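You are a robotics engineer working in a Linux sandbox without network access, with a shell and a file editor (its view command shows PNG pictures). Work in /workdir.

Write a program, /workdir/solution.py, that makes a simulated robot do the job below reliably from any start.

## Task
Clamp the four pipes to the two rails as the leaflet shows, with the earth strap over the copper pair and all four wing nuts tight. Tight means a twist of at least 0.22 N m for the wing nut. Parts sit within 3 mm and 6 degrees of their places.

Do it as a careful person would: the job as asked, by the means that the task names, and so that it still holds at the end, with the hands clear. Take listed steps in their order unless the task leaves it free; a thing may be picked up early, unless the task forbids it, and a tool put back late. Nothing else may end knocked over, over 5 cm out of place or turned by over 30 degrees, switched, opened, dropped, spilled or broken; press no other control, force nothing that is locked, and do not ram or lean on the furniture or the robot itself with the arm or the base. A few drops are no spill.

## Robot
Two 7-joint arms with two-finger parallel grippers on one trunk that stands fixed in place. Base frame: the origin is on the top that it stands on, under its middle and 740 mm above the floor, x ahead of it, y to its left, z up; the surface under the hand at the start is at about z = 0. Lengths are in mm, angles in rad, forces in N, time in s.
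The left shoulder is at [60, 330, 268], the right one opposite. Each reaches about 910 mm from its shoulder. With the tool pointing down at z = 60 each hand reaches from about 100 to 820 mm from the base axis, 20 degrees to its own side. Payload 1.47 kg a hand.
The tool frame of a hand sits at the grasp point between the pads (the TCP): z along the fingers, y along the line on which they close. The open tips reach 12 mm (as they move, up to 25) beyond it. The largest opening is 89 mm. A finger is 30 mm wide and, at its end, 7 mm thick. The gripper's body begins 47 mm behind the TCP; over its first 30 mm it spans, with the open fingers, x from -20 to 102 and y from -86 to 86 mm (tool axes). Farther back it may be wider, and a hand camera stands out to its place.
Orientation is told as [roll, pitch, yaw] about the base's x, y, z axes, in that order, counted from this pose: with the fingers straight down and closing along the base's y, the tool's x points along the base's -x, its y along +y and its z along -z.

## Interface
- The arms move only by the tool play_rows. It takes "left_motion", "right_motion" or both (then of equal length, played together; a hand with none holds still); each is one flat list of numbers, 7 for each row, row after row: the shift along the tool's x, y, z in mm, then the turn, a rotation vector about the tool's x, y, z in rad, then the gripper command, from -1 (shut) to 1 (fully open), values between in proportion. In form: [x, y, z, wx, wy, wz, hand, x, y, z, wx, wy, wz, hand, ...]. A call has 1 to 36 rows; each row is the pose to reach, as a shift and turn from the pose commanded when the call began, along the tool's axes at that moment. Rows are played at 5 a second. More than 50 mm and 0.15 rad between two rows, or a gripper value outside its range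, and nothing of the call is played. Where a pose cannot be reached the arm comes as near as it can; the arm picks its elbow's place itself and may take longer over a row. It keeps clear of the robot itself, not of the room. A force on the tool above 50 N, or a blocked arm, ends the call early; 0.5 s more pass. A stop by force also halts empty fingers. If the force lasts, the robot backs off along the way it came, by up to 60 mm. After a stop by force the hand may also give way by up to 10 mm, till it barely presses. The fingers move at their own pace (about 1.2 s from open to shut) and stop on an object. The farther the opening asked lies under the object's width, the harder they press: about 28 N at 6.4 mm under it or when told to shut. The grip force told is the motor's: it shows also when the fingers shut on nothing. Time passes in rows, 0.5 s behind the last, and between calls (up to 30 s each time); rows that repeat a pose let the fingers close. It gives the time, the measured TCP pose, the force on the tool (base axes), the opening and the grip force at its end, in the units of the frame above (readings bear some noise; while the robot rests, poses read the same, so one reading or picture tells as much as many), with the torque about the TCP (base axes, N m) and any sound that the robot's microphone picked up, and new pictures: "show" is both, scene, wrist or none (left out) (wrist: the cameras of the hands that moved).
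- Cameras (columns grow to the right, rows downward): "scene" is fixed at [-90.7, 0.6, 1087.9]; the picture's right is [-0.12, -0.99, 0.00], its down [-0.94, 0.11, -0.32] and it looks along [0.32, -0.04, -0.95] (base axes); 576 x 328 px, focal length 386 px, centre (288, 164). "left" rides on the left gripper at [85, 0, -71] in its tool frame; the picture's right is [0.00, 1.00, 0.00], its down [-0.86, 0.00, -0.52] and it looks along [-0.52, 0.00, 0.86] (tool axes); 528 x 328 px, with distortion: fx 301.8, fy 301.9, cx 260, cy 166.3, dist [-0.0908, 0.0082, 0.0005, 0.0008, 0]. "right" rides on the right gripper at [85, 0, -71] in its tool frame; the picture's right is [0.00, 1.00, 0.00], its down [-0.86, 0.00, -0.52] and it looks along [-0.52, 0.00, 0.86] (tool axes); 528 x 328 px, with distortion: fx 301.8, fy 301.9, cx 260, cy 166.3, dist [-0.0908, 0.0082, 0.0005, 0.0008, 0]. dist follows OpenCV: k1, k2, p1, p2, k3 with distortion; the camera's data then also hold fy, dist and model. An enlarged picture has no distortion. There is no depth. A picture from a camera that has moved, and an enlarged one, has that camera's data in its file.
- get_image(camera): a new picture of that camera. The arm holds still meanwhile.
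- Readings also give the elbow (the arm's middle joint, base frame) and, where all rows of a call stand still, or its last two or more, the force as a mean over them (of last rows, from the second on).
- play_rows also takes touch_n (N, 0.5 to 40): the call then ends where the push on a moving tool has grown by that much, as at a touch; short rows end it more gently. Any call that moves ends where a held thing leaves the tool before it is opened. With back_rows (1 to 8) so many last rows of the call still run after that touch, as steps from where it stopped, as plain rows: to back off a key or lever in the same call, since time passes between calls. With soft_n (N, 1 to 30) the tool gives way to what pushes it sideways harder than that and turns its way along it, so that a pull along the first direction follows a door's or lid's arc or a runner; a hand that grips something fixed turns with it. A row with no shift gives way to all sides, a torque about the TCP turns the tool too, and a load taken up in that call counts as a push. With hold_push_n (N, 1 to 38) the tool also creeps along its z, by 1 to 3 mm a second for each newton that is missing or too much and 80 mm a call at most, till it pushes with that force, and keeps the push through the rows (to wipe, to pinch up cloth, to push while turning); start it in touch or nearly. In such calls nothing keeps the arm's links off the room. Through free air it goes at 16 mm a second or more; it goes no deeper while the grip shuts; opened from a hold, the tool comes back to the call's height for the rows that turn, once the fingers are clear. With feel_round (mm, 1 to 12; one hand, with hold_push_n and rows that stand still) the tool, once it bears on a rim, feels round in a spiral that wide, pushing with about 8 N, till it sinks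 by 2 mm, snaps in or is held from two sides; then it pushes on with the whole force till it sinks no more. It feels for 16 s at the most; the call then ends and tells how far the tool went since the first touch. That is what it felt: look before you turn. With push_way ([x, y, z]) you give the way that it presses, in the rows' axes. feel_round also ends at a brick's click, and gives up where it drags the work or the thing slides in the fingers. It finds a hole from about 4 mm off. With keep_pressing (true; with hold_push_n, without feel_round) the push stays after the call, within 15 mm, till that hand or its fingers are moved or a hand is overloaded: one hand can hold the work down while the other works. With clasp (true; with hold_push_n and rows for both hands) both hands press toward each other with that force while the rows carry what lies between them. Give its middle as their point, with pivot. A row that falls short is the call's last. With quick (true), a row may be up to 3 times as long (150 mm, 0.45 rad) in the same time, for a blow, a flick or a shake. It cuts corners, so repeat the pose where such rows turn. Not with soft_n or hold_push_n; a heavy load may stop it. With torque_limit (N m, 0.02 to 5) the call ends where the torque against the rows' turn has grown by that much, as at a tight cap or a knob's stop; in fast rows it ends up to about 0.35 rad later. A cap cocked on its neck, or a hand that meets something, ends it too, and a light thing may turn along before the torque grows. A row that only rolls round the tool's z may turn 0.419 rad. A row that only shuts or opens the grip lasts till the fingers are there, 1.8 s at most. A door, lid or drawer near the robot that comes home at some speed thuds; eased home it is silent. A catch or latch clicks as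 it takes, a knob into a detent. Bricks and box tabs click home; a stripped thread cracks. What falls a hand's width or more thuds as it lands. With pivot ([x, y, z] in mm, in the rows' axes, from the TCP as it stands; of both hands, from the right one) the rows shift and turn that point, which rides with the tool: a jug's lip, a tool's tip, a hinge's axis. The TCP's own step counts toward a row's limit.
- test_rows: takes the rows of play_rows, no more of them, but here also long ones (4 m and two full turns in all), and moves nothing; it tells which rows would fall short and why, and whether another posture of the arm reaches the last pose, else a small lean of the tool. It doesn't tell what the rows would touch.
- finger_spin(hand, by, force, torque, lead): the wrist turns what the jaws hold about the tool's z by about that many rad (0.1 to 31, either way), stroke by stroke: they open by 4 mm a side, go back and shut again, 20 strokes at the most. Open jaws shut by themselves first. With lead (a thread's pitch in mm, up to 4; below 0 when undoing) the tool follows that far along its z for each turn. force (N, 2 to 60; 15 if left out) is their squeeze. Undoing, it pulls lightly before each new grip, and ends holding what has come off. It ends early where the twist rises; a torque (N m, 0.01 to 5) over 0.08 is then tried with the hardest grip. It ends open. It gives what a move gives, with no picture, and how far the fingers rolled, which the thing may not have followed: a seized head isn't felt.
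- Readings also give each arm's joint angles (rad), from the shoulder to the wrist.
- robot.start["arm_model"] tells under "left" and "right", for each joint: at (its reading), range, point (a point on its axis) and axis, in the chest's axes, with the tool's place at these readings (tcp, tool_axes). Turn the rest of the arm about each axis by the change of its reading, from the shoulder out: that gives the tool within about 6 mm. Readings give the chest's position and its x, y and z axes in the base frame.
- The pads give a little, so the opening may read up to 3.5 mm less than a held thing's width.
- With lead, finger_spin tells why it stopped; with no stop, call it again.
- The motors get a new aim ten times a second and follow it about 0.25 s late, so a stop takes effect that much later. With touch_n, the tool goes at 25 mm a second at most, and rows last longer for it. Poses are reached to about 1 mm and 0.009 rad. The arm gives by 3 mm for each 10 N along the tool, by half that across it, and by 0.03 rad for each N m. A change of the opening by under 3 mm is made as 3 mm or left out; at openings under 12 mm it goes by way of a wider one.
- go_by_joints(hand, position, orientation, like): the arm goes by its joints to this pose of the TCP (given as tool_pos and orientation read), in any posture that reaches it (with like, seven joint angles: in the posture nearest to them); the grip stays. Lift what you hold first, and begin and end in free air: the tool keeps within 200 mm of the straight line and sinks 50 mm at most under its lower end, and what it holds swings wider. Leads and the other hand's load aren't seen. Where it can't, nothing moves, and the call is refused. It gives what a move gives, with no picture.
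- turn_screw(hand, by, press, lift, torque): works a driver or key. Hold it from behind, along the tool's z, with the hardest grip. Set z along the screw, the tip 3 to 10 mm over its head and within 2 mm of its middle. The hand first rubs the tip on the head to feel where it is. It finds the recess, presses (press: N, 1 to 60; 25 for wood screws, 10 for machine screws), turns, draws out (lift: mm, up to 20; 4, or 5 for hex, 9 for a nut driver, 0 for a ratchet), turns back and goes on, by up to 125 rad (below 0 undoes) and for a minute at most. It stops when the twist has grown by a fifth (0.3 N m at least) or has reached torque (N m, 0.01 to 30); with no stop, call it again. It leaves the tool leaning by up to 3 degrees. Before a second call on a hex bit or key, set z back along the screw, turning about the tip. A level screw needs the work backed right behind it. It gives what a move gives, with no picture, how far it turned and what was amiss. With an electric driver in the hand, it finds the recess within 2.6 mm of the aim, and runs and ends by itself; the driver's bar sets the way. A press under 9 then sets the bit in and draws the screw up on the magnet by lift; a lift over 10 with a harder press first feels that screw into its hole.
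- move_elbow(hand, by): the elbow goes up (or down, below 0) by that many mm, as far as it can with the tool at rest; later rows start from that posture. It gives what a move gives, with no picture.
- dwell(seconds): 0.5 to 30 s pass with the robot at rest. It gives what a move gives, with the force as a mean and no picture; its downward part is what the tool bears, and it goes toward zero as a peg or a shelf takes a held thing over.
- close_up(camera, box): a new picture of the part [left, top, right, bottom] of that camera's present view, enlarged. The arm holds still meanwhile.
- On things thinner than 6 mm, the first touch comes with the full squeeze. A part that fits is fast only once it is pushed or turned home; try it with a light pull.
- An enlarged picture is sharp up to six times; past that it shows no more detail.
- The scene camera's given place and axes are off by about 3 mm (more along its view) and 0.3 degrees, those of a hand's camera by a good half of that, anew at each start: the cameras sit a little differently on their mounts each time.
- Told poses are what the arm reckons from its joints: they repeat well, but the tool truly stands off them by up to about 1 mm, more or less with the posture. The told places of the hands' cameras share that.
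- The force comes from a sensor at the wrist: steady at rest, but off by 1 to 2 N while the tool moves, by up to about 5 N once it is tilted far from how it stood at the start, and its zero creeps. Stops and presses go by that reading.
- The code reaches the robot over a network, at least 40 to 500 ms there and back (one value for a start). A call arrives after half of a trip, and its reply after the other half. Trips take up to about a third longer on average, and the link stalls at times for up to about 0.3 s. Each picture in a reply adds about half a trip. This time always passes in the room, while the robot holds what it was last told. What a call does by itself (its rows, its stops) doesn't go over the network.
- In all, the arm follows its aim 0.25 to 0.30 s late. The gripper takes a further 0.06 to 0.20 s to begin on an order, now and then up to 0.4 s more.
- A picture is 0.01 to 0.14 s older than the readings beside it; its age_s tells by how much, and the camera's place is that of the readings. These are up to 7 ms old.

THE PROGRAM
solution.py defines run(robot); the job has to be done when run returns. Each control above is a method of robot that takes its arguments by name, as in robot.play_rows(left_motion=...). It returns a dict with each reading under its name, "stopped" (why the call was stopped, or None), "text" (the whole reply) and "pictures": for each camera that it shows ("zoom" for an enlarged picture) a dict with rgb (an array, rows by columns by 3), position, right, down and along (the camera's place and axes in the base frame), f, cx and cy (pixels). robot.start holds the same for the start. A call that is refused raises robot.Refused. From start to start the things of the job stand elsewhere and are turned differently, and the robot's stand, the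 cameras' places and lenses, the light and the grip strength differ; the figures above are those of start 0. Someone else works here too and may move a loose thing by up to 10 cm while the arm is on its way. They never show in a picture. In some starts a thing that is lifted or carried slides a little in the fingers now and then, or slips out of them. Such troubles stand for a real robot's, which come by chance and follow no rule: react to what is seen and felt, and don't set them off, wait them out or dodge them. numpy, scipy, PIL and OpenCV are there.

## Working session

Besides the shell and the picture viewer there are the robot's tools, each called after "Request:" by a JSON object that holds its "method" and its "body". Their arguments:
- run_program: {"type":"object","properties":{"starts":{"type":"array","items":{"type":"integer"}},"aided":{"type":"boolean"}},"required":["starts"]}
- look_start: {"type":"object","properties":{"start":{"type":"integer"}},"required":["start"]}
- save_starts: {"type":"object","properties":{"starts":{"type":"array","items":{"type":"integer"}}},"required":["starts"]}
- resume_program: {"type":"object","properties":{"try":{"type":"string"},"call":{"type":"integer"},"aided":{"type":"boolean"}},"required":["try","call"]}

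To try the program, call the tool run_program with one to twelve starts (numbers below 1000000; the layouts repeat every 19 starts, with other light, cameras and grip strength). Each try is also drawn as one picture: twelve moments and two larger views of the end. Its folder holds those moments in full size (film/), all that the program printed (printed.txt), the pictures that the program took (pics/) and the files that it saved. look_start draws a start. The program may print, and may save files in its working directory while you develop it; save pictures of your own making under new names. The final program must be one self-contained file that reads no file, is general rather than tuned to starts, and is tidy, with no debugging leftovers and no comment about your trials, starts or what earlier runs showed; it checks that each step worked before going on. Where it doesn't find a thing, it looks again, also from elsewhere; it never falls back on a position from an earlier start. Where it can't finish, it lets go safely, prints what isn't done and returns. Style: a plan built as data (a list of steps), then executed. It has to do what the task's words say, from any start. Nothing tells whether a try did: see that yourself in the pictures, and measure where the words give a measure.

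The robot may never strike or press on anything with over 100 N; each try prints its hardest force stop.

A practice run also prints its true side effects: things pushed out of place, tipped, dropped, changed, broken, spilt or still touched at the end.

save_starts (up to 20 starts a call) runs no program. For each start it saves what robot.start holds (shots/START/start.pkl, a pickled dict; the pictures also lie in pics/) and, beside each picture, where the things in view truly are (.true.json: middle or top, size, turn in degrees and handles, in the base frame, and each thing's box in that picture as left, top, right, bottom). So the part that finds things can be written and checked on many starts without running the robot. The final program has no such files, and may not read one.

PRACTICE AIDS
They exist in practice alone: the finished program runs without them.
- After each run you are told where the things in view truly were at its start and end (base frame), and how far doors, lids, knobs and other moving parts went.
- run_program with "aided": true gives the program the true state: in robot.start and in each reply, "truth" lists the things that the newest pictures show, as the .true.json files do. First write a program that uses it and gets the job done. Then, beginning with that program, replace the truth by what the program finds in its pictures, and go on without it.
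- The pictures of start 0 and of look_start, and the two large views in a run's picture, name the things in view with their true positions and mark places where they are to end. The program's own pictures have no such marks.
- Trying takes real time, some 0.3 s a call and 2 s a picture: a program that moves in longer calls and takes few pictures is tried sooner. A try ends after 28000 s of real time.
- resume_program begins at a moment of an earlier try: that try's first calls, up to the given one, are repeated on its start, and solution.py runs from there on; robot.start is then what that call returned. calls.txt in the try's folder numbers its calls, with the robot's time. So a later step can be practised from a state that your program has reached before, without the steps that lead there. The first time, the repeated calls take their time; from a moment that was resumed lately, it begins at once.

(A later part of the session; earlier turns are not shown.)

```bash
cd /workdir; cat src/e_vision.py src/f_find.py
```

```text
# ---------------------------------------------------------------------------------------------
# Fitting shapes to the edges in pictures
# ---------------------------------------------------------------------------------------------


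def sample(image, pixels):
    flat = pixels.reshape(-1, pixels.shape[-2], 2).astype(np.float32)
    values = cv2.remap(image, flat, None, cv2.INTER_LINEAR, borderMode=cv2.BORDER_CONSTANT)
    return values.reshape(pixels.shape[:-1] + image.shape[2:])


def edge_tensor(picture):
    """Products of the slopes across and down, summed over brightness and two colour differences."""
    if not hasattr(picture, 'tensor'):
        red, green, blue = np.moveaxis(np.sqrt(picture.rgb.astype(np.float32) + 8) * 20, 2, 0)
        layers = np.dstack([cv2.GaussianBlur((red + green + blue) / 3, (0, 0), 0.8),
                            cv2.GaussianBlur(np.dstack([1.6 * (red - green), 1.2 * (blue - green)]), (0, 0), 1.2)])
        across, down = (cv2.Scharr(layers, cv2.CV_32F, *order) / 32 for order in ((1, 0), (0, 1)))
        picture.tensor = np.dstack([(across ** 2).sum(2), (across * down).sum(2), (down ** 2).sum(2)])
        picture.grain = max(0.6, float(np.sqrt(np.quantile(picture.tensor[..., 0] + picture.tensor[..., 2], 0.3))))
    return picture.tensor


def edge_strength(tensor, normals):
    """The slope along the normals, less what speaks for an edge that runs another way."""
    x, y = normals[..., 0], normals[..., 1]
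    along = tensor[..., 0] * x * x + 2 * tensor[..., 1] * x * y + tensor[..., 2] * y * y
    return np.sqrt(np.maximum(along, 0)) - 0.7 * np.sqrt(np.maximum(tensor[..., 0] + tensor[..., 2] - along, 0))


def image_normals(picture, points, tangents):
    along = unit(picture.pixels(points + 0.2 * tangents) - picture.pixels(points))
    return np.stack([-along[..., 1], along[..., 0]], -1)


def fingers(picture):
    return fingers_shape(round(picture.opening, 1)), picture.tool


@lru_cache(8)
def fingers_shape(opening):
    tip = tip_length(opening)
    return Shape([loft([rectangle(span(16), (side * (opening / 2 - 0.3), side * (opening / 2 + thick)), z)
                        for thick, z in ((8, tip + 0.7), (16, tip - 45), (45, tip - 46), (45, -60))], DARK)
                  for side in (1, -1)], 100)


def outline(picture, shape, place, others=()):
    """The shape's edge points that show in the picture: places, tangents and weights."""
    keep = shape.facing(moved(inverse(place), picture.eye))
    points, tangents = moved(place, shape.points[keep]), shape.tangents[keep] @ place[:3, :3].T
    pixels = np.clip(np.round(picture.pixels(points)), 0, picture.size - 1).astype(int)
    shown = picture.contains(pixels, 3) & ~shape.hides(shape.draw(picture, place), place, points, pixels)
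    for blocker, where in (fingers(picture), *others):
        shown &= ~blocker.hides(picture.cover(blocker, where), where, points, pixels)
    seen_length = np.linalg.norm(np.cross(tangents, unit(points - picture.eye)), axis=1)
    return points[shown], tangents[shown], (shape.weights[keep] * seen_length)[shown]


@dataclass
class Matches:
    """For each outline point: the gap (mm) to the best edge near it, that gap's direction, and its weight."""
    points: np.ndarray
    gaps: np.ndarray
    ways: np.ndarray
    votes: np.ndarray
    borne: float
    length: float

    def slopes(self, frame):
        """How the gaps close as the points shift along and turn about the frame's axes."""
        return np.c_[self.ways @ frame[:3, :3], np.cross(self.points - frame[:3, 3], self.ways) @ frame[:3, :3]]


def match_edges(picture, shape, place, reach, others=()):
    points, tangents, weights = outline(picture, shape, place, others)
    if len(points) < 6:
        return Matches(np.zeros((0, 3)), np.zeros(0), np.zeros((0, 3)), np.zeros(0), 0.0, 0.0)
    normals, pixels, local = image_normals(picture, points, tangents), picture.pixels(points), picture.local(points)
    scale = picture.focal / local[:, 2]
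    radius = max(2.0, reach * float(np.median(scale)))
    steps = np.arange(-np.ceil(radius) - 1, np.ceil(radius) + 2)
    tensor = sample(edge_tensor(picture), pixels[:, None] + steps[:, None] * normals[:, None])
    strength = edge_strength(tensor, normals[:, None])
    before, at, after = strength[:, :-2], strength[:, 1:-1], strength[:, 2:]
    trust = np.where((at >= before) & (at > after), np.maximum(at - picture.grain, 0), 0)
    trust = trust / (trust + 2.5 * picture.grain)
    best = np.arange(len(points)), np.argmax(trust * np.exp(-0.7 * (steps[1:-1] / radius) ** 2), 1)
    bend = 2 * at[best] - before[best] - after[best] + 1e-6
    gaps = steps[1:-1][best[1]] + np.clip(0.5 * (after[best] - before[best]) / bend, -0.5, 0.5)
    ways = np.c_[normals, -(normals * local[:, :2]).sum(1) / local[:, 2]] @ picture.camera[:3, :3].T
    votes = weights * trust[best] / (1 + (2.5 * gaps / radius) ** 2) * (scale / radius) ** 2
    borne = weights * np.minimum(1, 2 * trust[best]) * (np.abs(gaps) < 0.75 * radius)
    return Matches(points, gaps / scale, ways, votes, borne.sum(), weights.sum())


def stiffness(slack):
    return 1 / np.r_[slack[:3], np.radians(slack[3:])] ** 2


def improve(state, springs, slopes, matches):
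    """One least-squares step for a state that springs pull toward zero."""
    slopes = np.concatenate(slopes)
    gaps, votes = np.concatenate([m.gaps for m in matches]), np.concatenate([m.votes for m in matches])
    return state + np.linalg.solve(slopes.T @ (slopes * votes[:, None]) + np.diag(springs),
                                   slopes.T @ (gaps * votes) - springs * state)


def support(matches):
    return sum(m.borne for m in matches) / (sum(m.length for m in matches) + 1e-9)


def fit(pictures, shape, place, slack, reach=4.0, axes=np.eye(3), others=()):
    """Move the shape onto the pictures' edges; slack tells how far it may shift and turn in these axes.

    Gives the pose and the share of its outline that edges bear out.
    """
    frame, state, start = pose(moved(place, shape.middle), axes), np.zeros(6), place
    for window in np.geomspace(reach, 0.4, 7):
        matches = [match_edges(picture, shape, place, window, others) for picture in pictures]
        here = pose(moved(place, shape.middle), axes)
        state = improve(state, stiffness(slack), [m.slopes(here) for m in matches], matches)
        place = frame @ nudge(state) @ inverse(frame) @ start
    return place, support(matches)


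def calibrate(pictures, shape, place):
    """How a camera sits on its mount, and the shape's pose, from pictures taken from several sides."""
    state, start = np.zeros(12), place
    springs = np.r_[stiffness((20, 20, 0.1, 0.02, 0.02, 5)), stiffness((0.3, 0.3, 0.3, 0.04, 0.04, 0.04))]
    for window in np.geomspace(4, 0.5, 10):
        for picture in pictures:
            picture.camera = picture.told @ nudge(state[6:])
        matches = [match_edges(picture, shape, place, window) for picture in pictures]
        slopes = [np.c_[m.slopes(place), -m.slopes(picture.camera)] for m, picture in zip(matches, pictures)]
        state = improve(state, springs, slopes, matches)
        place = start @ nudge(state[:6])
    return nudge(state[6:]), place, support(matches)


def find_stud_end(picture, tip):
    """The middle of the flat end of a stud near this point, and the share of its rim that shows."""
    offsets = np.array([(x, y, 0) for x, y in product(np.arange(-3.5, 3.51, 0.125), repeat=2)])
    tensor, trusts = edge_tensor(picture), []
    for radius, z in ((3.15, 0), (4, -0.9)):
        rim = circle(radius, 0, 0, z)
        normals = image_normals(picture, tip + rim, np.cross(rim, (0, 0, 1)) / radius)
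        strength = edge_strength(sample(tensor, picture.pixels(tip + offsets[:, None] + rim)), normals).clip(0)
        trusts.append((strength / (strength + 4 * picture.grain)).mean(1))
    best = np.argmax(trusts[0] + 0.4 * trusts[1])
    return tip + offsets[best], trusts[0][best]
# ---------------------------------------------------------------------------------------------
# Finding things
# ---------------------------------------------------------------------------------------------


def colours(picture):
    """The paint that each pixel shows, and its brightness beside that of the mat around it."""
    if not hasattr(picture, 'paints'):
        red, green, blue = np.moveaxis(np.log(cv2.GaussianBlur(picture.rgb.astype(np.float32), (0, 0), 1) + 6), 2, 0)
        warm, cool = red - green, blue - green
        likely = (0.6 * warm + 0.4 * cool < -0.085) & (np.abs(warm + 0.22) < 0.15) & (np.abs(cool + 0.08) < 0.13)
        if likely.mean() > 0.05:
            warm, cool = warm - np.median(warm[likely]) - 0.21, cool - np.median(cool[likely]) - 0.08
        near = cv2.GaussianBlur(cv2.resize(np.dstack([green * likely, likely]).astype(np.float32), None,
                                           fx=0.125, fy=0.125, interpolation=cv2.INTER_AREA), (0, 0), 4)
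        overall = np.median(green[likely] if likely.any() else green)
        picture.brightness = green - cv2.resize((near[..., 0] + 0.01 * overall) / (near[..., 1] + 0.01), picture.size)
        needed = np.interp(picture.brightness, (-0.45, -0.2, 0.2, 0.4, 0.6), (0.1, 0.075, 0.075, 0.11, 0.2))
        picture.paints = np.select(
            [(cool > 0.22) & (warm < -0.08), (warm > 0.65) & (cool > -0.24), (cool < -0.6) & (warm < 0.15),
             (warm > 0.08) & (cool < -0.2), -0.6 * warm - 0.4 * cool > needed, picture.brightness < -0.15],
            [BLUE, RED, YELLOW, COPPER, MAT, DARK], METAL).astype(np.uint8)
    return picture.paints


def grown(mask, pixels):
    size = 2 * int(round(abs(pixels))) + 1
    change = cv2.dilate if pixels > 0 else cv2.erode
    return change(mask.astype(np.uint8), cv2.getStructuringElement(cv2.MORPH_ELLIPSE, (size, size))) > 0


def edge_distances(picture):
    """For eight directions, the distance from each pixel to the nearest edge that faces that way."""
    if not hasattr(picture, 'distances'):
        xx, xy, yy = np.moveaxis(edge_tensor(picture), 2, 0)
        angle, size = 0.5 * np.arctan2(2 * xy, xx - yy), np.minimum(np.sqrt(xx + yy) / picture.grain, 300) * 100
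        edges = cv2.Canny((size * np.cos(angle)).astype(np.int16), (size * np.sin(angle)).astype(np.int16),
                          250, 450, L2gradient=True) > 0
        picture.distances = np.array([
            cv2.distanceTransform((~(edges & (np.abs(np.sin(angle - i * np.pi / 8)) < 0.36))).astype(np.uint8),
                                  cv2.DIST_L2, 3) for i in range(8)])
    return picture.distances


def search(picture, shape, places, radius, count=2):
    """Slide the poses over the table by up to radius; the few that lie best on the picture's edges."""
    places, maps = np.array(places), edge_distances(picture)
    shown = shape.facing(moved(np.linalg.inv(places), picture.eye[None])[:, 0]) * shape.weights
    total = np.cumsum(shown, 1)
    picks = np.array([np.searchsorted(row, (np.arange(70) + 0.5) / 70 * row[-1]) for row in total])
    points = moved(places, shape.points[picks])
    normals = image_normals(picture, points, shape.tangents[picks] @ places[:, :3, :3].transpose(0, 2, 1))
    sectors = np.round(np.arctan2(normals[..., 1], normals[..., 0]) * 8 / np.pi).astype(int) % 8
    middles = moved(places, shape.middle[None])[:, 0]
    scale = picture.focal / picture.local(middles)[:, 2].mean()
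    step = max(1.0, shape.radius / 30, 1 / scale)
    offsets = np.array([(x, y, 0) for x, y in product(np.arange(-radius, radius + 0.01, step), repeat=2)])
    slides = picture.pixels(middles[:, None] + offsets) - picture.pixels(middles)[:, None]
    pixels = np.clip(picture.pixels(points)[:, None] + slides[:, :, None] + 0.5, 0, picture.size - 1).astype(np.int32)
    scores = np.maximum(0, 1 - maps[sectors[:, None], pixels[..., 1], pixels[..., 0]] / (2.2 * step * scale)).mean(2)
    best = []
    for _ in range(count):
        i, j = np.unravel_index(scores.argmax(), scores.shape)
        best.append(shift(*offsets[j]) @ places[i])
        scores[np.einsum('nij,ij->n', places[:, :3, :3], places[i, :3, :3]) > 2.9] = -1
    return best


def likeness(picture, shape, place, others=()):
    """How well the colours inside and around the shape's outline agree with it, from 0 to 1."""
    paints, faces = colours(picture), shape.draw(picture, place)
    scale = picture.focal / picture.local(moved(place, shape.middle))[2]
    known = np.zeros(faces.shape, bool)
    for other in (fingers(picture), *others):
        known |= picture.cover(*other) >= 0
    inside = grown(faces >= 0, -max(1, 0.7 * scale)) & (picture.cover(*fingers(picture)) < 0)
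    around = grown(faces >= 0, 2 + 4 * scale) & ~grown(faces >= 0, 2 + scale) & ~known
    if not inside.any():
        return 0.0
    credit = np.eye(8)
    credit[METAL, [DARK, MAT]], credit[DARK, [METAL, MAT]], credit[BLUE, DARK] = (0.5, 0.3), (0.4, 0.3), 0.3
    credit[OTHER, [DARK, METAL]], credit[YELLOW, MAT] = 1, 1
    normals, ray = shape.normals @ place[:3, :3].T, unit(moved(place, shape.middle) - picture.eye)
    mirrors_mat = (shape.paints == METAL) & (ray[2] - 2 * (normals @ ray) * normals[:, 2] < -0.1)
    credits = np.where(mirrors_mat[:, None], np.maximum(credit[METAL], 0.9 * np.isin(range(8), (MAT, DARK))),
                       credit[shape.paints])
    spill = np.isin(paints[around], shape.paints).sum() / (around.sum() + 20)
    framed = picture.contains(picture.pixels(moved(place, shape.points)), 2).mean()
    return float(credits[faces[inside], paints[inside]].mean() * (1 - spill) * framed)


SURE, DOUBTFUL = 0.55, 0.3


@dataclass(eq=False)
class Sighting:
    kind: Kind
    place: np.ndarray
    quality: float

    @property
    def middle(self):
        return moved(self.place, self.kind.shape.middle)


def sight(picture, kind, spot, radius, rests, others=()):
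    """The best match of a kind whose anchor lies near the spot, which is a point on the ground."""
    anchor = kind.shape.middle if kind.anchor is None else kind.anchor
    found = []
    for index in rests:
        rest = kind.resting(index)
        rest = shift(*-moved(rest, anchor)[:2]) @ rest
        yaws = np.arange(0, 360, np.clip(200 / kind.shape.radius, 2, 8))
        if kind.anchor is None and kind.rests[index][1] % 180 == 0:
            yaws = yaws[yaws < 180]
        for start in search(picture, kind.shape, [shift(*spot) @ turn('z', yaw) @ rest for yaw in yaws], radius):
            place, borne = fit([picture], kind.shape, start, (5, 5, 0.3, 0.3, 0.3, 5), 2.0, others=others)
            found.append(Sighting(kind, place, borne * likeness(picture, kind.shape, place, others)))
    return max(found, key=lambda sighting: sighting.quality)


def patches(picture, paint, others):
    """Pixel and area (mm2) of each patch of that paint which lies free and isn't one of the other things."""
    paints = colours(picture)
    known, mask = np.zeros(paints.shape, bool), paints == paint
    for shape, place in others:
        covered = picture.cover(shape, place) >= 0
        known |= covered
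        if paint in shape.paints or (paint in (DARK, METAL) and shape is not RACK):
            mask &= ~grown(covered, 1)
    mask = grown(grown(mask, -1), 1)
    count, labels, boxes, middles = cv2.connectedComponentsWithStats(mask.astype(np.uint8))
    for i in range(1, count):
        ray = picture.rays(middles[i])
        if ray[2] > -0.3 or boxes[i, 4] < 12:
            continue
        size = (12 - picture.eye[2]) / ray[2] / picture.focal
        around = grown(labels == i, 12 / size) & ~grown(labels == i, 4 / size)
        if ((paints == MAT) | known)[around].mean() > 0.3:
            yield middles[i], boxes[i, 4] * size ** 2 / -ray[2]


class TopView:
    """What the pictures show of the table, as seen from straight above."""
    CELL, CORNER, CELLS = 4, np.array([-120, -1100]), (225, 550)

    def __init__(self, pictures, known=()):
        self.shares, self.brightness = np.zeros((*self.CELLS, 8), np.float32), np.zeros(self.CELLS, np.float32)
        self.bare = np.zeros(self.CELLS, bool)
        for picture in pictures:
            self.add(picture, known)

    def add(self, picture, known):
        rows, columns = np.indices(self.CELLS)
        points = np.dstack([rows * self.CELL + self.CORNER[0], columns * self.CELL + self.CORNER[1], 0 * rows])
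        pixels = np.round(picture.pixels(points)).astype(int)
        seen = picture.contains(pixels) & (picture.local(points)[..., 2] > 0)
        u, v = pixels[seen].T
        weight = unit(picture.eye - points[seen])[:, 2] ** 12
        self.shares[rows[seen], columns[seen], colours(picture)[v, u]] += weight
        self.brightness[seen] += weight * picture.brightness[v, u]
        covered = sum((picture.cover(*thing) >= 0 for thing in picture.shown(known)), colours(picture) == MAT)
        self.bare[seen] |= covered[v, u]

    def clutter(self, tallest):
        """Heights to reckon with where the mat didn't show: the wider a patch, the taller the thing may be."""
        strange = grown(grown(grown((self.shares.sum(2) > 0) & ~self.bare, -1), 4), -3)
        strange[:(130 - self.CORNER[0]) // self.CELL] = False
        depth = cv2.distanceTransform(strange.astype(np.uint8), cv2.DIST_L2, 3) * self.CELL
        return np.minimum(tallest, 20 + 3 * depth) * strange

    def match(self, pattern, yaws):
        """The pose at which a pattern scores most; its entries are (layer, xs, ys, weight) of rectangles."""
        total = self.shares.sum(2) + 1e-6
        layers = {'mat': self.bare, 'wood': self.shares[..., COPPER] / total, 'bright': self.brightness / total,
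                  'grey': (self.shares[..., DARK] + self.shares[..., METAL]) / total}
        best = -np.inf, None
        for yaw in yaws:
            kernels = {name: np.zeros((121, 121), np.float32) for name, *_ in pattern}
            for name, xs, ys, weight in pattern:
                corners = moved(turn('z', yaw), rectangle(xs, ys, 0))[:, 1::-1] / self.CELL + 60
                patch = cv2.fillPoly(np.zeros((121, 121), np.float32), [np.round(corners).astype(np.int32)], 1)
                kernels[name] += patch * weight / patch.sum()
            score = sum(cv2.filter2D(layers[name].astype(np.float32), -1, kernel, borderType=cv2.BORDER_CONSTANT)
                        for name, kernel in kernels.items())
            cell = np.array(np.unravel_index(score.argmax(), score.shape))
            if score.max() > best[0]:
                best = score.max(), shift(*(cell * self.CELL + self.CORNER)) @ turn('z', yaw)
        return best[1]


def surround(half_x, half_y, weight):
    return [('mat', xs, ys, weight / 4) for xs, ys in (
        ((half_x + 4, half_x + 20), span(half_y)), ((-half_x - 20, -half_x - 4), span(half_y)),
        (span(half_x), (half_y + 4, half_y + 20)), (span(half_x), (-half_y - 20, -half_y - 4)))]


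PLATE_PATTERN = [('grey', span(92), span(146), 1), ('mat', span(92), span(146), -1), *surround(95, 150, 1),
                 ('bright', span(35), span(130), -1), *(('bright', span(16, x), span(125), 0.5) for x in RAILS)]
RACK_PATTERN = [('wood', span(73), span(116), 1.5), ('mat', span(73), span(116), -2), *surround(75, 118, 3)]
LEAFLET_PATTERN = [('mat', (4, 50), span(205), -1), ('bright', (4, 50), span(205), 1), ('grey', (4, 50), span(205), 0.5),
                   ('mat', (-25, -4), span(205), 1), ('mat', (0, 30), (216, 236), 0.4), ('mat', (0, 30), (-236, -216), 0.4)]


def find_fixture(pictures, shape, guess):
    """Refine the rough pose of a big thing that stands on the table."""
    pictures = sorted(pictures, key=lambda picture: -outline(picture, shape, guess)[2].sum())[:4]
    starts = search(pictures[0], shape, [guess @ turn('z', yaw) for yaw in np.arange(-6, 6.1, 1.5)], 20, 1)
    return max((fit(pictures, shape, start, (20, 20, 0.1, 0.01, 0.01, 10), 8) for start in (guess, *starts)),
               key=lambda result: result[1])


def spot_parts(picture, kinds, others, every_rest=False):
    """Sightings of these kinds, at most one for each patch of colour."""
    found = []
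    for paint in (YELLOW, RED, METAL, BLUE, DARK, COPPER):
        tried = [kind for kind in kinds if paint == kind.patch[0] or (every_rest and paint in kind.shape.paints)]
        for pixel, area in patches(picture, paint, others) if tried else ():
            if any(picture.cover(s.kind.shape, s.place)[int(pixel[1]), int(pixel[0])] >= 0
                   for s in found if s.quality > SURE):
                continue
            options = []
            for kind in tried:
                usual = paint == kind.patch[0] and kind.patch[1] < area < kind.patch[2]
                if usual or (every_rest and kind.patch[1] / 3 < area < kind.patch[2] * 1.5):
                    spot = picture.at_height(pixel, 0.7 * kind.shape.high[2] + 4 * (kind is WASTE_PIPE))
                    rests = range(len(kind.rests)) if every_rest else (0,)
                    options.append(sight(picture, kind, (*spot[:2], kind.ground), 14, rests, others))
            found += sorted(options, key=lambda sighting: -sighting.quality)[:1]
    return found


def vanished(picture, part):
    """Whether the picture shows the bare mat where the part was."""
    if not picture.contains(picture.pixels(part.middle), 10):
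        return False
    drawn = part.kind.shape.draw(picture, part.place) >= 0
    return drawn.any() and (colours(picture)[drawn] == MAT).mean() > 0.75


def settled(kind, place):
    """The pose in which a part comes to rest on the table when it is let go in this one."""
    rest = max(map(kind.resting, range(len(kind.rests))), key=lambda rest: rest[2, :3] @ place[2, :3])
    if rest[2, :3] @ place[2, :3] < 0.8:
        return place
    spin = place[:3, :3] @ rest[:3, :3].T
    yaw = np.degrees(np.arctan2(spin[1, 0] - spin[0, 1], spin[0, 0] + spin[1, 1]))
    return shift(*moved(place, kind.shape.middle)[:2]) @ turn('z', yaw) @ rest
```

```bash
cd /workdir; cat src/g_room.py src/h_grasp.py
```

```text
# ---------------------------------------------------------------------------------------------
# The room, and the ways of an arm through it
# ---------------------------------------------------------------------------------------------

TALLEST, TABLE_DEPTH, LINK_RADIUS = 280, 735, 52


def lattice(xs, ys, zs, step):
    """Points that fill a box."""
    lines = [np.linspace(low, high, int(np.ceil(abs(high - low) / step)) + 1) for low, high in (xs, ys, zs)]
    return np.stack(np.meshgrid(*lines), -1).reshape(-1, 3)


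@lru_cache(32)
def finger_points(opening, shut):
    """Points of the space that the fingers sweep as they shut from one opening to another."""
    tip, face = max(tip_length(opening), tip_length(shut)), opening / 2
    points = np.r_[lattice(span(15.5), (shut / 2, face + 7), (tip, tip), 3.5),
                   lattice(span(15.5), (face, face + 7), (tip - 30, tip - 10), 10),
                   lattice(span(8), (face + 10.5, face + 14), (tip - 10, tip - 10), 4),
                   lattice(span(14), (face + 8, face + 17), (tip - 42, tip - 42), 5)]
    return np.r_[points, points * (1, -1, 1)]


@lru_cache(32)
def body_points(opening):
    """Points on the gripper's links, its body and its camera."""
    return np.r_[lattice(span(6), span(53 + 0.36 * opening), (-47, -47), 7),
                 lattice((-20, 26), span(52), (-47, -47), 12), lattice(span(36), span(52), (-150, -100), 25),
                 lattice((69, 102), span(15), (-98, -67), 16), lattice((-55, -32), span(25), (-118, -82), 25)]


class Room:
    """What stands on the table: fixtures, loose parts, mounted parts, and clutter of unknown kind."""
    CELL, CORNER, CELLS = TopView.CELL / 2, TopView.CORNER, tuple(2 * n for n in TopView.CELLS)

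    def __init__(self, shoulders):
        self.fixtures = [(MAST, shift()), *((COLUMN, shift(x, y)) for x, y, _ in shoulders)]
        self.loose, self.mounted = [], []
        self.clutter = np.full(TopView.CELLS, TALLEST)
        self.key = self.last_space = None

    def things(self, without=None):
        return self.fixtures + [(p.kind.shape, p.place) for p in self.loose + self.mounted if p is not without]

    def space(self, without=None):
        key = [(shape, place.tobytes()) for shape, place in self.things(without)], self.clutter.sum()
        if key != self.key:
            self.key, self.last_space = key, Space(self.heights(without))
        return self.last_space

    def heights(self, without):
        faces, canvas = [], np.zeros(self.CELLS, np.float32)
        for shape, place in self.things(without):
            corners = moved(place, shape.corners)
            cells = np.round((corners[:, :2] - self.CORNER)[:, ::-1] / self.CELL * 8).astype(np.int32)
            tops = np.maximum.reduceat(corners[:, 2], shape.cuts[:-1])
            faces += [(float(tops[i]), cells[shape.cuts[i]:shape.cuts[i + 1]])
                      for i in np.flatnonzero(shape.normals @ place[2, :3] > 0.01)]
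        for top, cells in sorted(faces, key=lambda face: face[0]):
            cv2.fillPoly(canvas, [cells], top, shift=3)
        canvas[int((TABLE_DEPTH - self.CORNER[0]) / self.CELL):] = 1000
        return np.maximum(canvas, np.kron(self.clutter, np.ones((2, 2))).astype(np.float32))


class Space:
    """Tells how far points and arms stay above the things in the room."""

    def __init__(self, heights):
        self.layers = {0: heights}

    def ground(self, points, margin=0):
        """The greatest height within the margin around each point."""
        cells = int(round(margin / Room.CELL))
        if cells not in self.layers:
            disc = cv2.getStructuringElement(cv2.MORPH_ELLIPSE, (2 * cells + 1,) * 2)
            self.layers[cells] = cv2.dilate(self.layers[0], disc)
        index = np.clip(np.round((points[..., :2] - Room.CORNER) / Room.CELL).astype(int), 0, np.array(Room.CELLS) - 1)
        return self.layers[cells][index[..., 0], index[..., 1]]

    def headroom(self, tools, points, margin):
        points = moved(np.asarray(tools), points)
        return (points[..., 2] - self.ground(points, margin)).min(-1)

    def fits_hand(self, tools, opening, margin, headroom, load=None):
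        fits = self.headroom(tools, finger_points(opening, opening), margin) > headroom
        if load is not None:
            fits &= self.headroom(tools, moved(load.place, load.kind.shape.points[::3]), margin) > headroom
        return fits & (self.headroom(tools, body_points(opening), max(margin, 6)) > max(headroom, 3))

    def fits_links(self, chain, joints):
        tools, points, _ = chain.forward(joints)
        centres = np.concatenate([moved(tools, [(0, 0, -190), (0, 0, -WRIST_LENGTH)]), points[:, 5:6],
                                  (points[:, 3:4] + 2 * points[:, 5:6]) / 3], 1)
        return (centres[..., 2] - self.ground(centres, LINK_RADIUS)).min(1) > LINK_RADIUS - 10

    def reach(self, arm, tools, opening, margin, headroom, load=None):
        """Postures for these tool poses, and which of them the arm can take without touching anything."""
        tools = np.asarray(tools).reshape(-1, 4, 4)
        joints, able = np.zeros((len(tools), 7)), self.fits_hand(tools, opening, margin, headroom, load)
        if able.any():
            joints[able], reached = arm.chain.postures(tools[able])
            able[able] = reached & self.fits_links(arm.chain, joints[able])
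        return joints, able

    def in_sight(self, eyes, target):
        rays = np.asarray(eyes) - target
        points = target + unit(rays)[:, None] * np.linspace(40, np.linalg.norm(rays, axis=1), 40).T[..., None]
        return (points[..., 2] > self.ground(points, 8)).all(1)


def routes(arm, goal, posture):
    """Lists of postures that lead to the goal: ever higher ones, at last by way of the arm's home circle."""
    chain = arm.chain
    for level in (0, 80, 120, 170, 230, 300, 360):
        ends = [raised(tool, max(0, level - tool[2, 3])) for tool in (arm.aim, goal)]
        (rise, fall), reached = chain.solve(ends, [arm.joints, posture])
        rises = [rise] * int(reached[0] and ends[0][2, 3] > arm.aim[2, 3] + 15)
        falls = [fall] * int(reached[1] and ends[1][2, 3] > goal[2, 3] + 15)
        yield [*rises, *falls, posture]
        if level > 150:
            turns = np.clip([arm.joints[0], posture[0]], -2, 2)
            homes = [np.array([a, 0.05, 0, 1.7, 0, 1.39, q[6]]) for a, q in zip(turns, (arm.joints, posture))]
            yield [*rises, *homes, *falls, posture]


def legs(chain, start, end):
    """The move split until each leg keeps near to its straight line, and postures all along it."""
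    between_ends = np.linspace(start, end, int(np.abs(end - start).max() / 0.03) + 3)
    points = chain.forward(between_ends)[0][:, :3, 3]
    sink = min(points[0, 2], points[-1, 2]) - points[:, 2].min()
    if sink > 35 or np.linalg.norm(points - np.linspace(points[0], points[-1], len(points)), axis=1).max() > 160:
        middle = (start + end) / 2
        return legs(chain, start, middle)[0] + legs(chain, middle, end)[0], between_ends
    return [end], between_ends


def travel(arm, space, goal, posture):
    """Take the arm through free air to the goal; tells whether it got there."""
    def clear(joints):
        tools = arm.chain.forward(joints)[0]
        from_ends = np.minimum(*(np.linalg.norm(tools[:, :3, 3] - end[:3, 3], axis=1) for end in (arm.aim, goal)))
        roomy = space.fits_hand(tools, round(arm.opening), 16, 28, arm.load)
        tight = space.fits_hand(tools, round(arm.opening), 4, 5, arm.load)
        return np.all((from_ends < 12) | (space.fits_links(arm.chain, joints) & (roomy | (tight & (from_ends < 50)))))

    for _ in range(3):
        origin = arm.aim
        for route in routes(arm, goal, posture):
            pieces = [legs(arm.chain, a, b) for a, b in zip([arm.joints, *route], route)]
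            if not clear(np.concatenate([piece[1] for piece in pieces])):
                continue
            stops = np.array([stop for piece in pieces for stop in piece[0]])
            if all(arm.jump(*leg) for leg in zip([*arm.chain.forward(stops)[0][:-1], goal], stops)):
                return True
            if arm.aim is not origin:
                break
        if arm.aim is origin:
            break
    return False
# ---------------------------------------------------------------------------------------------
# Choosing grasps and places to put things down
# ---------------------------------------------------------------------------------------------


@dataclass(eq=False)
class Grip:
    """A way to pinch a part, in the part's axes.

    The finger tips go as far as bite below its top; at least overlap of the pads must bear on it.
    """
    across: tuple
    width: float
    bite: float
    overlap: float
    spare: float = 16
    slides: tuple = (0,)
    centre: tuple = None
    cost: float = 0.0

    @property
    def opening(self):
        return min(FULL_OPENING, self.width + self.spare)


def block_grips(kind, bite):
    length, width, height = kind.shape.high - kind.shape.low
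    grips = [Grip((0, 1, 0), width, bite, 7, slides=(0, 16, -16)), Grip((0, 0, 1), height, 14, 7)]
    return grips + [Grip((1, 0, 0), length, bite, 7, cost=2.5)] * int(length < 80)


def pipe_grips(radius):
    return [Grip((0, 1, 0), 2 * radius, radius + 6, 5, spare=9, slides=(0, 20, -20))]


WING_FLATS = Grip((0, 1, 0), 4, 9.5, 7, spare=20)
WING_TIPS = Grip((1, 0, 0), 39, 17, 2.5, spare=9, slides=(0, 7, -7), centre=(0, 0, 19.5))
GRIPS = {
    SMALL_SADDLE: block_grips(SMALL_SADDLE, 14), LARGE_SADDLE: block_grips(LARGE_SADDLE, 16),
    SMALL_TOP: block_grips(SMALL_TOP, 9.5), LARGE_TOP: block_grips(LARGE_TOP, 10),
    HOT_PIPE: pipe_grips(11), COLD_PIPE: pipe_grips(11), WASTE_PIPE: pipe_grips(16),
    STRAP: [Grip((0, 1, 0), 22, 13, 7, slides=(0, 10, -10)), Grip((0, 0, 1), 10, 13, 7, centre=(0, 0, 15))],
    NUT: [WING_FLATS, WING_TIPS, Grip((0, 0, 1), 21, 17, 2, spare=10, slides=(0, 5, -5), cost=1),
          *(Grip((side * 0.66, 0, -0.75), 31.7, 17, 2, 9, (0, 7, -7), (-side * 3.3, 0, 11.2), 1.5) for side in (1, -1))]}
PITCHES, ROLLS = (0, 10, -10, 20, -20, 30, -30, 45, -45), (0, 10, -10, 20, -20)
LOOK_RAY = np.array([-np.sin(np.radians(25)), 0, np.cos(np.radians(25))])


@dataclass(eq=False)
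class Grasp:
    """The tool's pose at a part, and the part's pose in the tool once the fingers have shut."""
    grip: Grip
    tool: np.ndarray
    held: np.ndarray
    cost: float
    arm: Arm = None
    direct: bool = False


@dataclass(eq=False)
class Load:
    """What a hand holds, with its pose in the tool."""
    kind: Kind
    place: np.ndarray
    grip: Grip


def look_pose(tool, shape, place):
    """A tool pose, turned like the given one, from which the camera has the whole part in view."""
    seen = CAMERA[:3, 3] + max(190, 2.7 * shape.radius) * LOOK_RAY
    return pose(moved(place, shape.middle) - tool[:3, :3] @ seen, tool[:3, :3])


def overlaps(tools, part, grip):
    """How far the pads reach over the part, on the side where it is least."""
    points = part.kind.shape.points
    centre = part.kind.shape.middle if grip.centre is None else grip.centre
    depths = []
    for side in (1, -1):
        touched = points[side * (points - centre) @ grip.across > grip.width / 2 - 1.2]
        local = moved(np.linalg.inv(tools) @ part.place, touched)
        depths.append(np.where(np.abs(local[..., 0]) < 14.5, tip_length(grip.width) - local[..., 2], -9).max(1))
    return np.minimum(*depths)


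def grasps(space, part):
    """The grasps at which the hand has room, whichever arm takes them."""
    top, found = moved(part.place, part.kind.shape.corners)[:, 2].max(), []
    for grip in GRIPS[part.kind]:
        across = part.place[:3, :3] @ grip.across
        if abs(across[2]) > 0.45:
            continue
        x, y, _ = moved(part.place, part.kind.shape.middle if grip.centre is None else grip.centre)
        pivot = shift(x, y, top - grip.bite / 2) @ turn('z', np.degrees(np.arctan2(across[1], across[0])) + 90)
        choices = list(product((0, 180), grip.slides, PITCHES, ROLLS))
        deep = shift(z=grip.bite / 2 - tip_length(grip.width))
        square, tools = (np.array([
            pivot @ turn('z', flip) @ shift(slide) @ turn('x', roll * leaning) @ downward((0, 0, 0), 0, pitch) @ deep
            for flip, slide, pitch, roll in choices]) for leaning in (0, 1))
        costs = grip.cost + np.abs(choices) @ (0, 1 / 14, 1 / 12, 1 / 5)
        best = np.full(len(choices), np.inf)
        lifts = np.zeros(len(choices))
        for margin, tightness in ((4, 0), (2, 0.7), (0, 3)):
            lift = np.maximum(0, 0.8 - space.headroom(tools, finger_points(grip.opening, grip.width), margin))
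            lifted = np.array([raised(tool, height) for tool, height in zip(tools, lift)])
            overlap = overlaps(lifted, part, grip)
            cost = np.where(overlap >= grip.overlap, costs + tightness + 3 * grip.overlap / overlap.clip(1), np.inf)
            lifts, best = np.where(cost < best, lift, lifts), np.minimum(cost, best)
        found += [Grasp(grip, raised(tools[i], lifts[i]), inverse(raised(square[i], lifts[i])) @ part.place, best[i])
                  for i in np.flatnonzero(np.isfinite(best))]
    return found


def strain(arm, joints):
    """A cost for postures that are far folded or stretched, near the end of the wrist's roll, or near a shoulder."""
    wrists, cameras = np.moveaxis(moved(arm.chain.forward(joints)[0], [(0, 0, -WRIST_LENGTH), (102, 0, -85)]), 1, 0)
    radii = np.linalg.norm(wrists[:, :2] - arm.chain.shoulder[:2], axis=1)
    gaps = np.hypot(cameras[:, 0] - arm.chain.shoulder[0], np.abs(cameras[:, 1]) - abs(arm.chain.shoulder[1]))
    return (np.interp(radii, (120, 190, 260, 560, 700), (6, 1.5, 0, 0, 2)) + np.interp(gaps, (110, 190), (3, 0))
            + np.interp(abs(joints[:, 6]), (1.6, 3), (0, 1)))


def within_reach(arm, space, part, options):
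    """Those of the grasps that this arm can look at and come to, with the arm's strain in their cost."""
    kept = []
    for grip in {option.grip for option in options}:
        some = [option for option in options if option.grip is grip]
        tools = np.array([option.tool for option in some])
        looks = np.array([look_pose(tool, part.kind.shape, part.place) for tool in tools])
        joints, able = space.reach(arm, tools, grip.opening, 0, 0.5)
        for back in (12, 30, 55):
            able &= space.fits_hand(tools @ shift(z=-back), grip.opening, 0, 0.5)
        able[able] = space.reach(arm, looks[able], grip.opening, 6, 8)[1]
        costs = strain(arm, joints)
        kept += [replace(some[i], arm=arm, cost=some[i].cost + costs[i]) for i in np.flatnonzero(able)]
    return kept


def righting(kind, place):
    """Turns in which a part may be put down, each with a cost for how far from upright that leaves it.

    A nut may be let go tipped: it falls onto its base by itself.
    """
    as_it_is = pose(axes=place[:3, :3])
    if kind is NUT:
        return [*((turn('x', side * tip), max(0, tip - 30) / 5) for tip in (0, 24, 28, 32, 36, 40) for side in (1, -1)),
                (as_it_is, 8)]
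    on_end = [(turn('y', side * 90), 8) for side in (1, -1) if abs(place[2, 0]) < 0.7 and len(kind.rests) > 3]
    return [(np.eye(4), 0), *on_end, (as_it_is, 16)]


def set_down_pose(load, rest):
    """The tool's pose when the load touches z = 0 in this turn, with its middle over the origin."""
    place = rest @ shift(*-load.kind.shape.middle)
    return raised(place, -moved(place, load.kind.shape.corners)[:, 2].min()) @ inverse(load.place)


def fits_on_table(tool, grip):
    return (lean(tool) < 73 and moved(tool, body_points(grip.opening))[:, 2].min() > 3
            and moved(tool, finger_points(grip.opening, grip.width))[:, 2].min() > -0.5)


def ways_down(load, place):
    """Tool poses that put a load, which was taken in this pose, on the table at the origin; with their costs."""
    ways = [(cost, set_down_pose(load, rest)) for rest, cost in righting(load.kind, place)]
    return [(cost + max(0, lean(tool) - 45) / 30, tool) for cost, tool in ways if fits_on_table(tool, load.grip)]


def set_down_poses(arm, space, tool, user):
    """That tool pose at free spots which the user arm reaches well, the best first."""
    load = arm.load
    spots = lattice((160, 560), span(720, arm.chain.shoulder[1]), (0, 0), 40)
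    spots = spots[(space.ground(spots, load.kind.shape.radius + 36) == 0) & (np.abs(spots[:, 1]) < 1000)]
    costs = np.array([np.interp(user.radius(spot), (150, 300, 520, 700), (9, 0, 0, 4))
                      + np.interp(arm.radius(spot), (150, 300, 520, 700), (5, 0, 0, 2))
                      + np.interp(spot[0], (160, 320), (3, 0))
                      + np.linalg.norm(spot - arm.aim[:3, 3]) / 400 for spot in spots])
    best = np.argsort(costs)[:30]
    tools = np.array([shift(*spots[i]) @ turn('z', yaw) @ tool for i in best for yaw in range(0, 360, 30)])
    joints, able = space.reach(arm, [raised(tool, 6) for tool in tools], load.grip.opening, 12, 3)
    costs = np.repeat(costs[best], 12) + strain(arm, joints) + 0.15 * np.abs(joints - arm.joints).sum(1)
    return [tools[i] for i in np.argsort(costs) if able[i]]
```

```bash
cd /workdir; sed -n 1,330p src/i_job.py
```

```text
# ---------------------------------------------------------------------------------------------
# Looking, fetching and putting down
# ---------------------------------------------------------------------------------------------

RELAY_COST, RELEASE, SECTOR, SPIN_OPENING = 4, 7, 210, 50


class Workplace:
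    """Both arms and what they know of the room."""

    def __init__(self, robot, kinds):
        self.arms = [Arm(robot, side) for side in ('left', 'right')]
        self.room = Room([arm.chain.shoulder for arm in self.arms])
        self.kinds, self.plates, self.refused = kinds, {}, []

    def wanted(self, kind):
        return self.kinds.count(kind) - sum(part.kind is kind for part in self.room.mounted)

    def send(self, arm, goal):
        (posture,), (able,) = arm.chain.postures(goal)
        return able and travel(arm, self.room.space(), goal, posture)

    def park(self, arm):
        if distance(arm.aim, arm.parking) > 20:
            self.send(arm, arm.parking)

    def make_way(self, arm):
        for other in self.arms:
            if other is not arm:
                self.park(other)

    def move(self, arm, goal):
        """Take an arm to a pose in free air, with the other one out of the way; tells whether it got there."""
        self.make_way(arm)
        return self.send(arm, goal)

    def view(self, arm, target, reach, bearing=None, pitch=25):
        """Bring the camera to where it sees the target, as near to that bearing and pitch as it can get."""
        space, choices = self.room.space(), np.array(list(product(range(0, 360, 20), (30, 15, 0, -15))))
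        tools = np.array([viewpoint(target, turned, reach, tipped, above=8) for turned, tipped in choices])
        joints, able = space.reach(arm, tools, round(arm.opening), 16, 30)
        able &= space.in_sight((tools @ CAMERA)[:, :3, 3], target)
        costs = np.abs(choices[:, 1] - pitch) / 15 + strain(arm, joints) + (
            0.5 * np.abs(joints - arm.joints).sum(1) if bearing is None
            else np.abs((choices[:, 0] - bearing + 180) % 360 - 180) / 15)
        return any(self.move(arm, tools[i]) for i in [i for i in np.argsort(costs) if able[i]][:6])

    def sweep(self, depth):
        """Pictures of the whole table, taken along a line at this depth."""
        pictures = []
        for arm in self.arms[::-1]:
            shoulder = arm.chain.shoulder[1]
            for y in shoulder + np.sign(shoulder) * np.arange(-230, 571, 200):
                outward = 90 * np.sign(y - shoulder)
                if any(self.move(arm, viewpoint((depth, y, 0), b, 450, 21, 10)) for b in (outward, -outward)):
                    pictures += [arm.photo(box) for box in ((0, 0, 330, 215), (198, 0, 528, 215))]
        return pictures

    def survey(self):
        """Find the plate, the rack, the leaflet and the loose parts."""
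        for arm in self.arms:
            if arm.aim[2, 3] < 350:
                arm.go(raised(arm.aim, 350 - arm.aim[2, 3]))
        pictures = []
        for depth in (320, 400, 260):
            pictures += self.sweep(depth)
            table = TopView(pictures)
            (plate, _), (rack, _), (leaflet, _) = found = [
                find_fixture(pictures, shape, table.match(pattern, yaws)) for shape, pattern, yaws in (
                    (PLATE, PLATE_PATTERN, range(-90, 90, 5)), (RACK, RACK_PATTERN, range(-90, 90, 5)),
                    (LEAFLET_FRONT, LEAFLET_PATTERN, range(-45, 45, 3)))]
            if all(borne > least for (_, borne), least in zip(found, (0.55, 0.25, 0.35))):
                break
        else:
            raise Trouble("the plate, the rack and the leaflet didn't all show")
        self.room.fixtures += [(RACK, rack), (LEAFLET, leaflet), (PLATE, plate)]
        for picture in pictures:
            self.take_in(picture, set(self.kinds))
        self.room.clutter = TopView(pictures, self.room.things()).clutter(TALLEST)
        for arm in self.arms[::-1]:
            self.calibrate(arm)

    def calibrate(self, arm):
        """Measure the plate, and how the arm's camera sits, from four sides."""
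        plate, pictures = self.room.fixtures[-1][1], []
        middle = moved(plate, (0, 0, 30))
        if arm.radius(middle) > 760:
            return
        outward = np.degrees(np.arctan2(*(middle - arm.chain.shoulder)[1::-1]))
        for bearing, pitch, reach in ((-120, 10, 330), (-40, 25, 300), (40, 0, 330), (130, 15, 300)):
            if self.view(arm, middle, reach, outward + bearing, pitch):
                pictures.append(arm.photo((40, 0, 488, 278)))
        if len(pictures) < 3:
            return
        mount, plate, borne = calibrate(pictures, PLATE, plate)
        if borne > 0.6:
            plate = max((plate, plate @ turn('z', 180)),
                        key=lambda place: support([match_edges(picture, STUDS, place, 1) for picture in pictures]))
            arm.mount, self.plates[arm], self.room.fixtures[-1] = mount, plate, (PLATE, plate)

    def take_in(self, picture, kinds, every_rest=False):
        """Bring the list of loose parts up to date with a picture."""
        room = self.room
        settled = picture.shown(room.fixtures + [(part.kind.shape, part.place) for part in room.mounted])
        for seen in sorted(spot_parts(picture, kinds, settled, every_rest), key=lambda part: -part.quality):
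            rivals = [part for part in room.loose if np.linalg.norm(part.middle - seen.middle) < 18]
            if seen.quality > max([DOUBTFUL] + [part.quality for part in rivals]):
                room.loose = [part for part in room.loose if part not in rivals] + [seen]

    def search(self, kind, near):
        """Look for a part of this kind, first around where it may be and then all over the table."""
        def sure():
            return sum(part.kind is kind and part.quality > SURE for part in self.room.loose)
        before, plate = sure(), self.room.fixtures[-1][1]
        spots = sorted(lattice((90, 550), span(600, plate[1, 3]), (0, 0), 240), key=lambda s: np.linalg.norm(s - near))
        near = np.array([*near[:2], 0])
        for spot, bearing in [(near, None), (near, 0), (near, 120), (near, 240), *((spot, None) for spot in spots)]:
            spot = spot + (0, 0, min(40, self.room.space().ground(spot)))
            for arm in sorted(self.arms, key=lambda arm: abs(arm.radius(spot) - 350)):
                if self.view(arm, spot, 330, bearing):
                    picture = arm.photo((40, 0, 488, 278))
                    self.room.loose = [part for part in self.room.loose if not vanished(picture, part)]
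                    before = min(before, sure())
                    self.take_in(picture, {other for other in self.kinds if self.wanted(other)})
                    if sure() <= before:
                        self.take_in(picture, {kind}, every_rest=True)
                    break
            if sure() > before:
                return

    def inspect(self, arm, part):
        """Measure a loose part from close by."""
        kind, shape = part.kind, part.kind.shape
        picture = arm.photo_of(moved(part.place, shape.corners), 18)
        others = picture.shown(self.room.things(without=part))

        def refit(place, slack):
            place, borne = fit([picture], shape, place, slack, 4, others=others)
            return Sighting(kind, place, borne * likeness(picture, shape, place, others))
        seen = refit(part.place, (4, 4, 0.3, 0.5, 0.5, 4))
        if seen.quality < 0.8 or kind is NUT:
            spot = moved(part.place, shape.middle if kind.anchor is None else kind.anchor)
            floor = max(0, moved(part.place, shape.corners)[:, 2].min())
            rival = sight(picture, kind, (*spot[:2], floor * (floor > 2)), 14, range(len(kind.rests)), others)
            seen = max(seen, refit(rival.place, (2, 2, 0.5, 3, 3, 2)), key=lambda option: option.quality)
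        if seen.quality < SURE:
            self.room.loose.remove(part)
            raise Missing(f"the {kind.name} isn't where it was seen", part.middle)
        part.place, part.quality = seen.place, seen.quality

    def is_refused(self, arm, tool):
        return any(by is arm and distance(tool, other) < 12 and angle_between(tool, other) < 7
                   for by, other in self.refused)

    def seat_poses(self, arm, step, load, headroom=0.5):
        """Tool poses at which the arm can mount what it holds, with their costs, the best first."""
        if arm not in self.plates:
            return []
        space, seat, grip = self.room.space(), self.plates[arm] @ step.seat, load.grip
        tools = np.array([seat @ turn('z', yaw) @ inverse(load.place) for yaw in step.yaws])
        joints, able = space.reach(arm, tools, grip.width + RELEASE, 0, headroom)
        able &= (lean(tools) < step.lean) & space.reach(arm, [raised(tool, 75) for tool in tools], grip.width, 6, 3)[1]
        costs = strain(arm, joints) + lean(tools) / 15
        if step.kind is NUT:
            for angle in range(30, SECTOR + 1, 30):
                turned = joints + np.eye(7)[6] * arm.chain.clockwise * np.radians(angle)
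                able &= np.abs(turned[:, 6]) < arm.chain.limits[6, 1] - 0.05
                able &= space.fits_hand(tools @ turn('z', angle), SPIN_OPENING, 2, 0.5)
                costs = np.maximum(costs, strain(arm, turned))
        return sorted(((costs[i], tools[i]) for i in np.flatnonzero(able) if not self.is_refused(arm, tools[i])),
                      key=lambda option: option[0])

    def best_grasp(self, step, part):
        """The cheapest way on with this part: straight to its seat, or by way of a free spot."""
        space = self.room.space(without=part)
        options = grasps(space, part)
        options = [option for arm in self.arms if arm.radius(part.middle) < 850
                   for option in within_reach(arm, space, part, options)]
        for option in options:
            option.cost += 1.5 * (not self.is_looking(option, part))
        best = None
        for option in sorted(options, key=lambda option: option.cost):
            if best and option.cost >= best.cost:
                break
            if self.is_refused(option.arm, option.tool):
                continue
            load = Load(part.kind, option.held, option.grip)
            ways = [(RELAY_COST + cost, False) for cost, _ in ways_down(load, option.tool @ option.held)[:1]]
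            if lean(step.seat @ inverse(option.held)) < step.lean and (part.kind is not NUT or option.grip is WING_FLATS):
                ways += [(cost / 2, True) for cost, _ in self.seat_poses(option.arm, step, load)[:1]]
            for cost, direct in ways:
                if not best or option.cost + cost < best.cost:
                    best = replace(option, cost=option.cost + cost, direct=direct)
        return best

    @staticmethod
    def is_looking(grasp, part):
        look = look_pose(grasp.tool, part.kind.shape, part.place)
        return distance(grasp.arm.aim, look) < 30 and angle_between(grasp.arm.aim, look) < 25

    def choose(self, step):
        """The part of the step's kind that is easiest to take."""
        for searched in (False, True):
            parts = sorted((part for part in self.room.loose if part.kind is step.kind), key=lambda part: -part.quality)
            plans = [(self.best_grasp(step, part), part) for rank, part in enumerate(parts)
                     if rank < self.wanted(step.kind) or part.quality > 0.8]
            plans = [(grasp.cost + 30 * (part.quality < SURE), part) for grasp, part in plans if grasp]
            if plans:
                return min(plans, key=lambda plan: plan[0])[1]
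            if not searched:
                self.search(step.kind, self.room.fixtures[-1][1][:3, 3])
        raise Trouble(f'no {step.kind.name} is to be had')

    def approach(self, step, part):
        """Bring a hand to where it sees the part and can go on to grasp it."""
        measured = False
        for _ in range(40):
            grasp = self.best_grasp(step, part)
            if grasp is None:
                break
            arm = grasp.arm
            self.make_way(arm)
            if measured and self.is_looking(grasp, part):
                if arm.can(arm.line(grasp.tool)):
                    return grasp
            elif arm.could(grasp.tool) and self.move(arm, look_pose(grasp.tool, part.kind.shape, part.place)):
                self.inspect(arm, part)
                measured = True
                continue
            self.refused.append((arm, grasp.tool))
        raise Trouble(f'no hand gets at the {part.kind.name}')

    def pick(self, part, grasp):
        arm, grip, tool = grasp.arm, grasp.grip, grasp.tool
        above = tool @ shift(z=-grip.bite - 30)
        arm.set_grip(grip.opening)
        arm.go(tool @ shift(z=-grip.bite - 18))
        on_floor = overlaps(tool[None], part, grip)[0] < 7 and part.kind is NUT
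        arm.go(raised(tool, -4 * on_floor), 5, touch_n=2 if on_floor else 4)
        if arm.tool[2, 3] > tool[2, 3] + 3:
            arm.go(above)
            raise Trouble(f'the fingers met something on the way to the {part.kind.name}')
        if on_floor:
            arm.go(raised(arm.aim, 1.2))
        arm.set_grip(0)
        if not -3.6 < arm.opening - grip.width < 2.5 or arm.opening < 2:
            width = arm.opening
            arm.set_grip(grip.opening)
            arm.go(above)
            raise Trouble(f'the fingers shut on {width:.0f} mm instead of {grip.width:.0f} mm')
        self.room.loose.remove(part)
        arm.load = Load(part.kind, shift(*-between(tool, arm.tool)[:3] * (1, 0, 1)) @ grasp.held, grip)
        arm.go(above, 15)
        self.lift_clear(arm)
        self.measure_load(arm)

    def lift_clear(self, arm):
        """Raise the hand until it and its load are free of the things below."""
        tools = np.array([raised(arm.aim, height) for height in range(0, 100, 10)])
        first = np.argmax(self.room.space().fits_hand(tools, round(arm.opening), 6, 10, arm.load))
        if first:
            arm.go(tools[first], 15)

    @staticmethod
    def measure_load(arm):
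        """See how the load lies in the fingers, in which it may have slid or turned."""
        load, shape = arm.load, arm.load.kind.shape
        if load.kind in PIPES:
            return 1
        picture = arm.photo_of(moved(arm.tool @ load.place, shape.corners), 8)

        def refit(slide):
            place, borne = fit([picture], shape, picture.tool @ slide @ load.place, (2, 0.3, 1, 0.3, 2, 0.3), 2.5,
                               picture.tool[:3, :3])
            return inverse(picture.tool) @ place, borne
        held, borne = refit(np.eye(4))
        if borne < 0.75:
            pads = shift(z=tip_length(load.grip.width) - 5)
            rival, better = max((refit(shift(x, 0, z) @ pads @ turn('y', tilt) @ inverse(pads))
                                 for x, z, tilt in product((-4, 0, 4), (0, 4, 8), (-16, -8, 0, 8, 16))), key=lambda r: r[1])
            if better > borne + 0.1:
                held, borne = rival, better
        if borne > 0.45:
            load.place = held
        return borne

    @staticmethod
    def let_go(arm, spare):
        """Open the fingers and draw the hand off; gives the part as it was left."""
        load, arm.load = arm.load, None
        part = Sighting(load.kind, arm.tool @ load.place, 0.9)
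        arm.set_grip(min(FULL_OPENING, arm.opening + spare))
        arm.go(raised(arm.aim, 50), 25)
        return part

    def set_down(self, arm, user):
        """Put the load on a free spot of the table, for the user arm to take it from there."""
        load = arm.load
        ways = [tool for _, tool in ways_down(load, arm.aim @ load.place)]
        ways.append(set_down_pose(load, downward((0, 0, 0), 0) @ pose(axes=load.place[:3, :3])))
        for tool in (tool for way in ways for tool in set_down_poses(arm, self.room.space(), way, user)[:4]):
            if not (self.move(arm, raised(tool, 45)) and arm.can(arm.line(tool))):
                continue
            arm.go(raised(tool, 35))
            arm.go(raised(tool, -8), 3, touch_n=3)
            if arm.tool[2, 3] < tool[2, 3] + 8:
                part = self.let_go(arm, 16)
                part.place = settled(part.kind, part.place)
                self.room.loose.append(part)
                return
            arm.go(raised(tool, 60))
        raise Trouble(f'there is no room to put the {arm.load.kind.name} down')

    def withdraw(self, arm):
        """Put down what the hand still holds, and take it clear of the work."""
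        with suppress(Trouble):
            if arm.load:
                self.lift_clear(arm)
                self.set_down(arm, arm)
        with suppress(Trouble):
            if arm.load:
                arm.go(raised(arm.aim, -arm.aim[2, 3]), 5, touch_n=3)
                self.let_go(arm, 16)
            self.park(arm)


# ---------------------------------------------------------------------------------------------
# Mounting
# ---------------------------------------------------------------------------------------------
```

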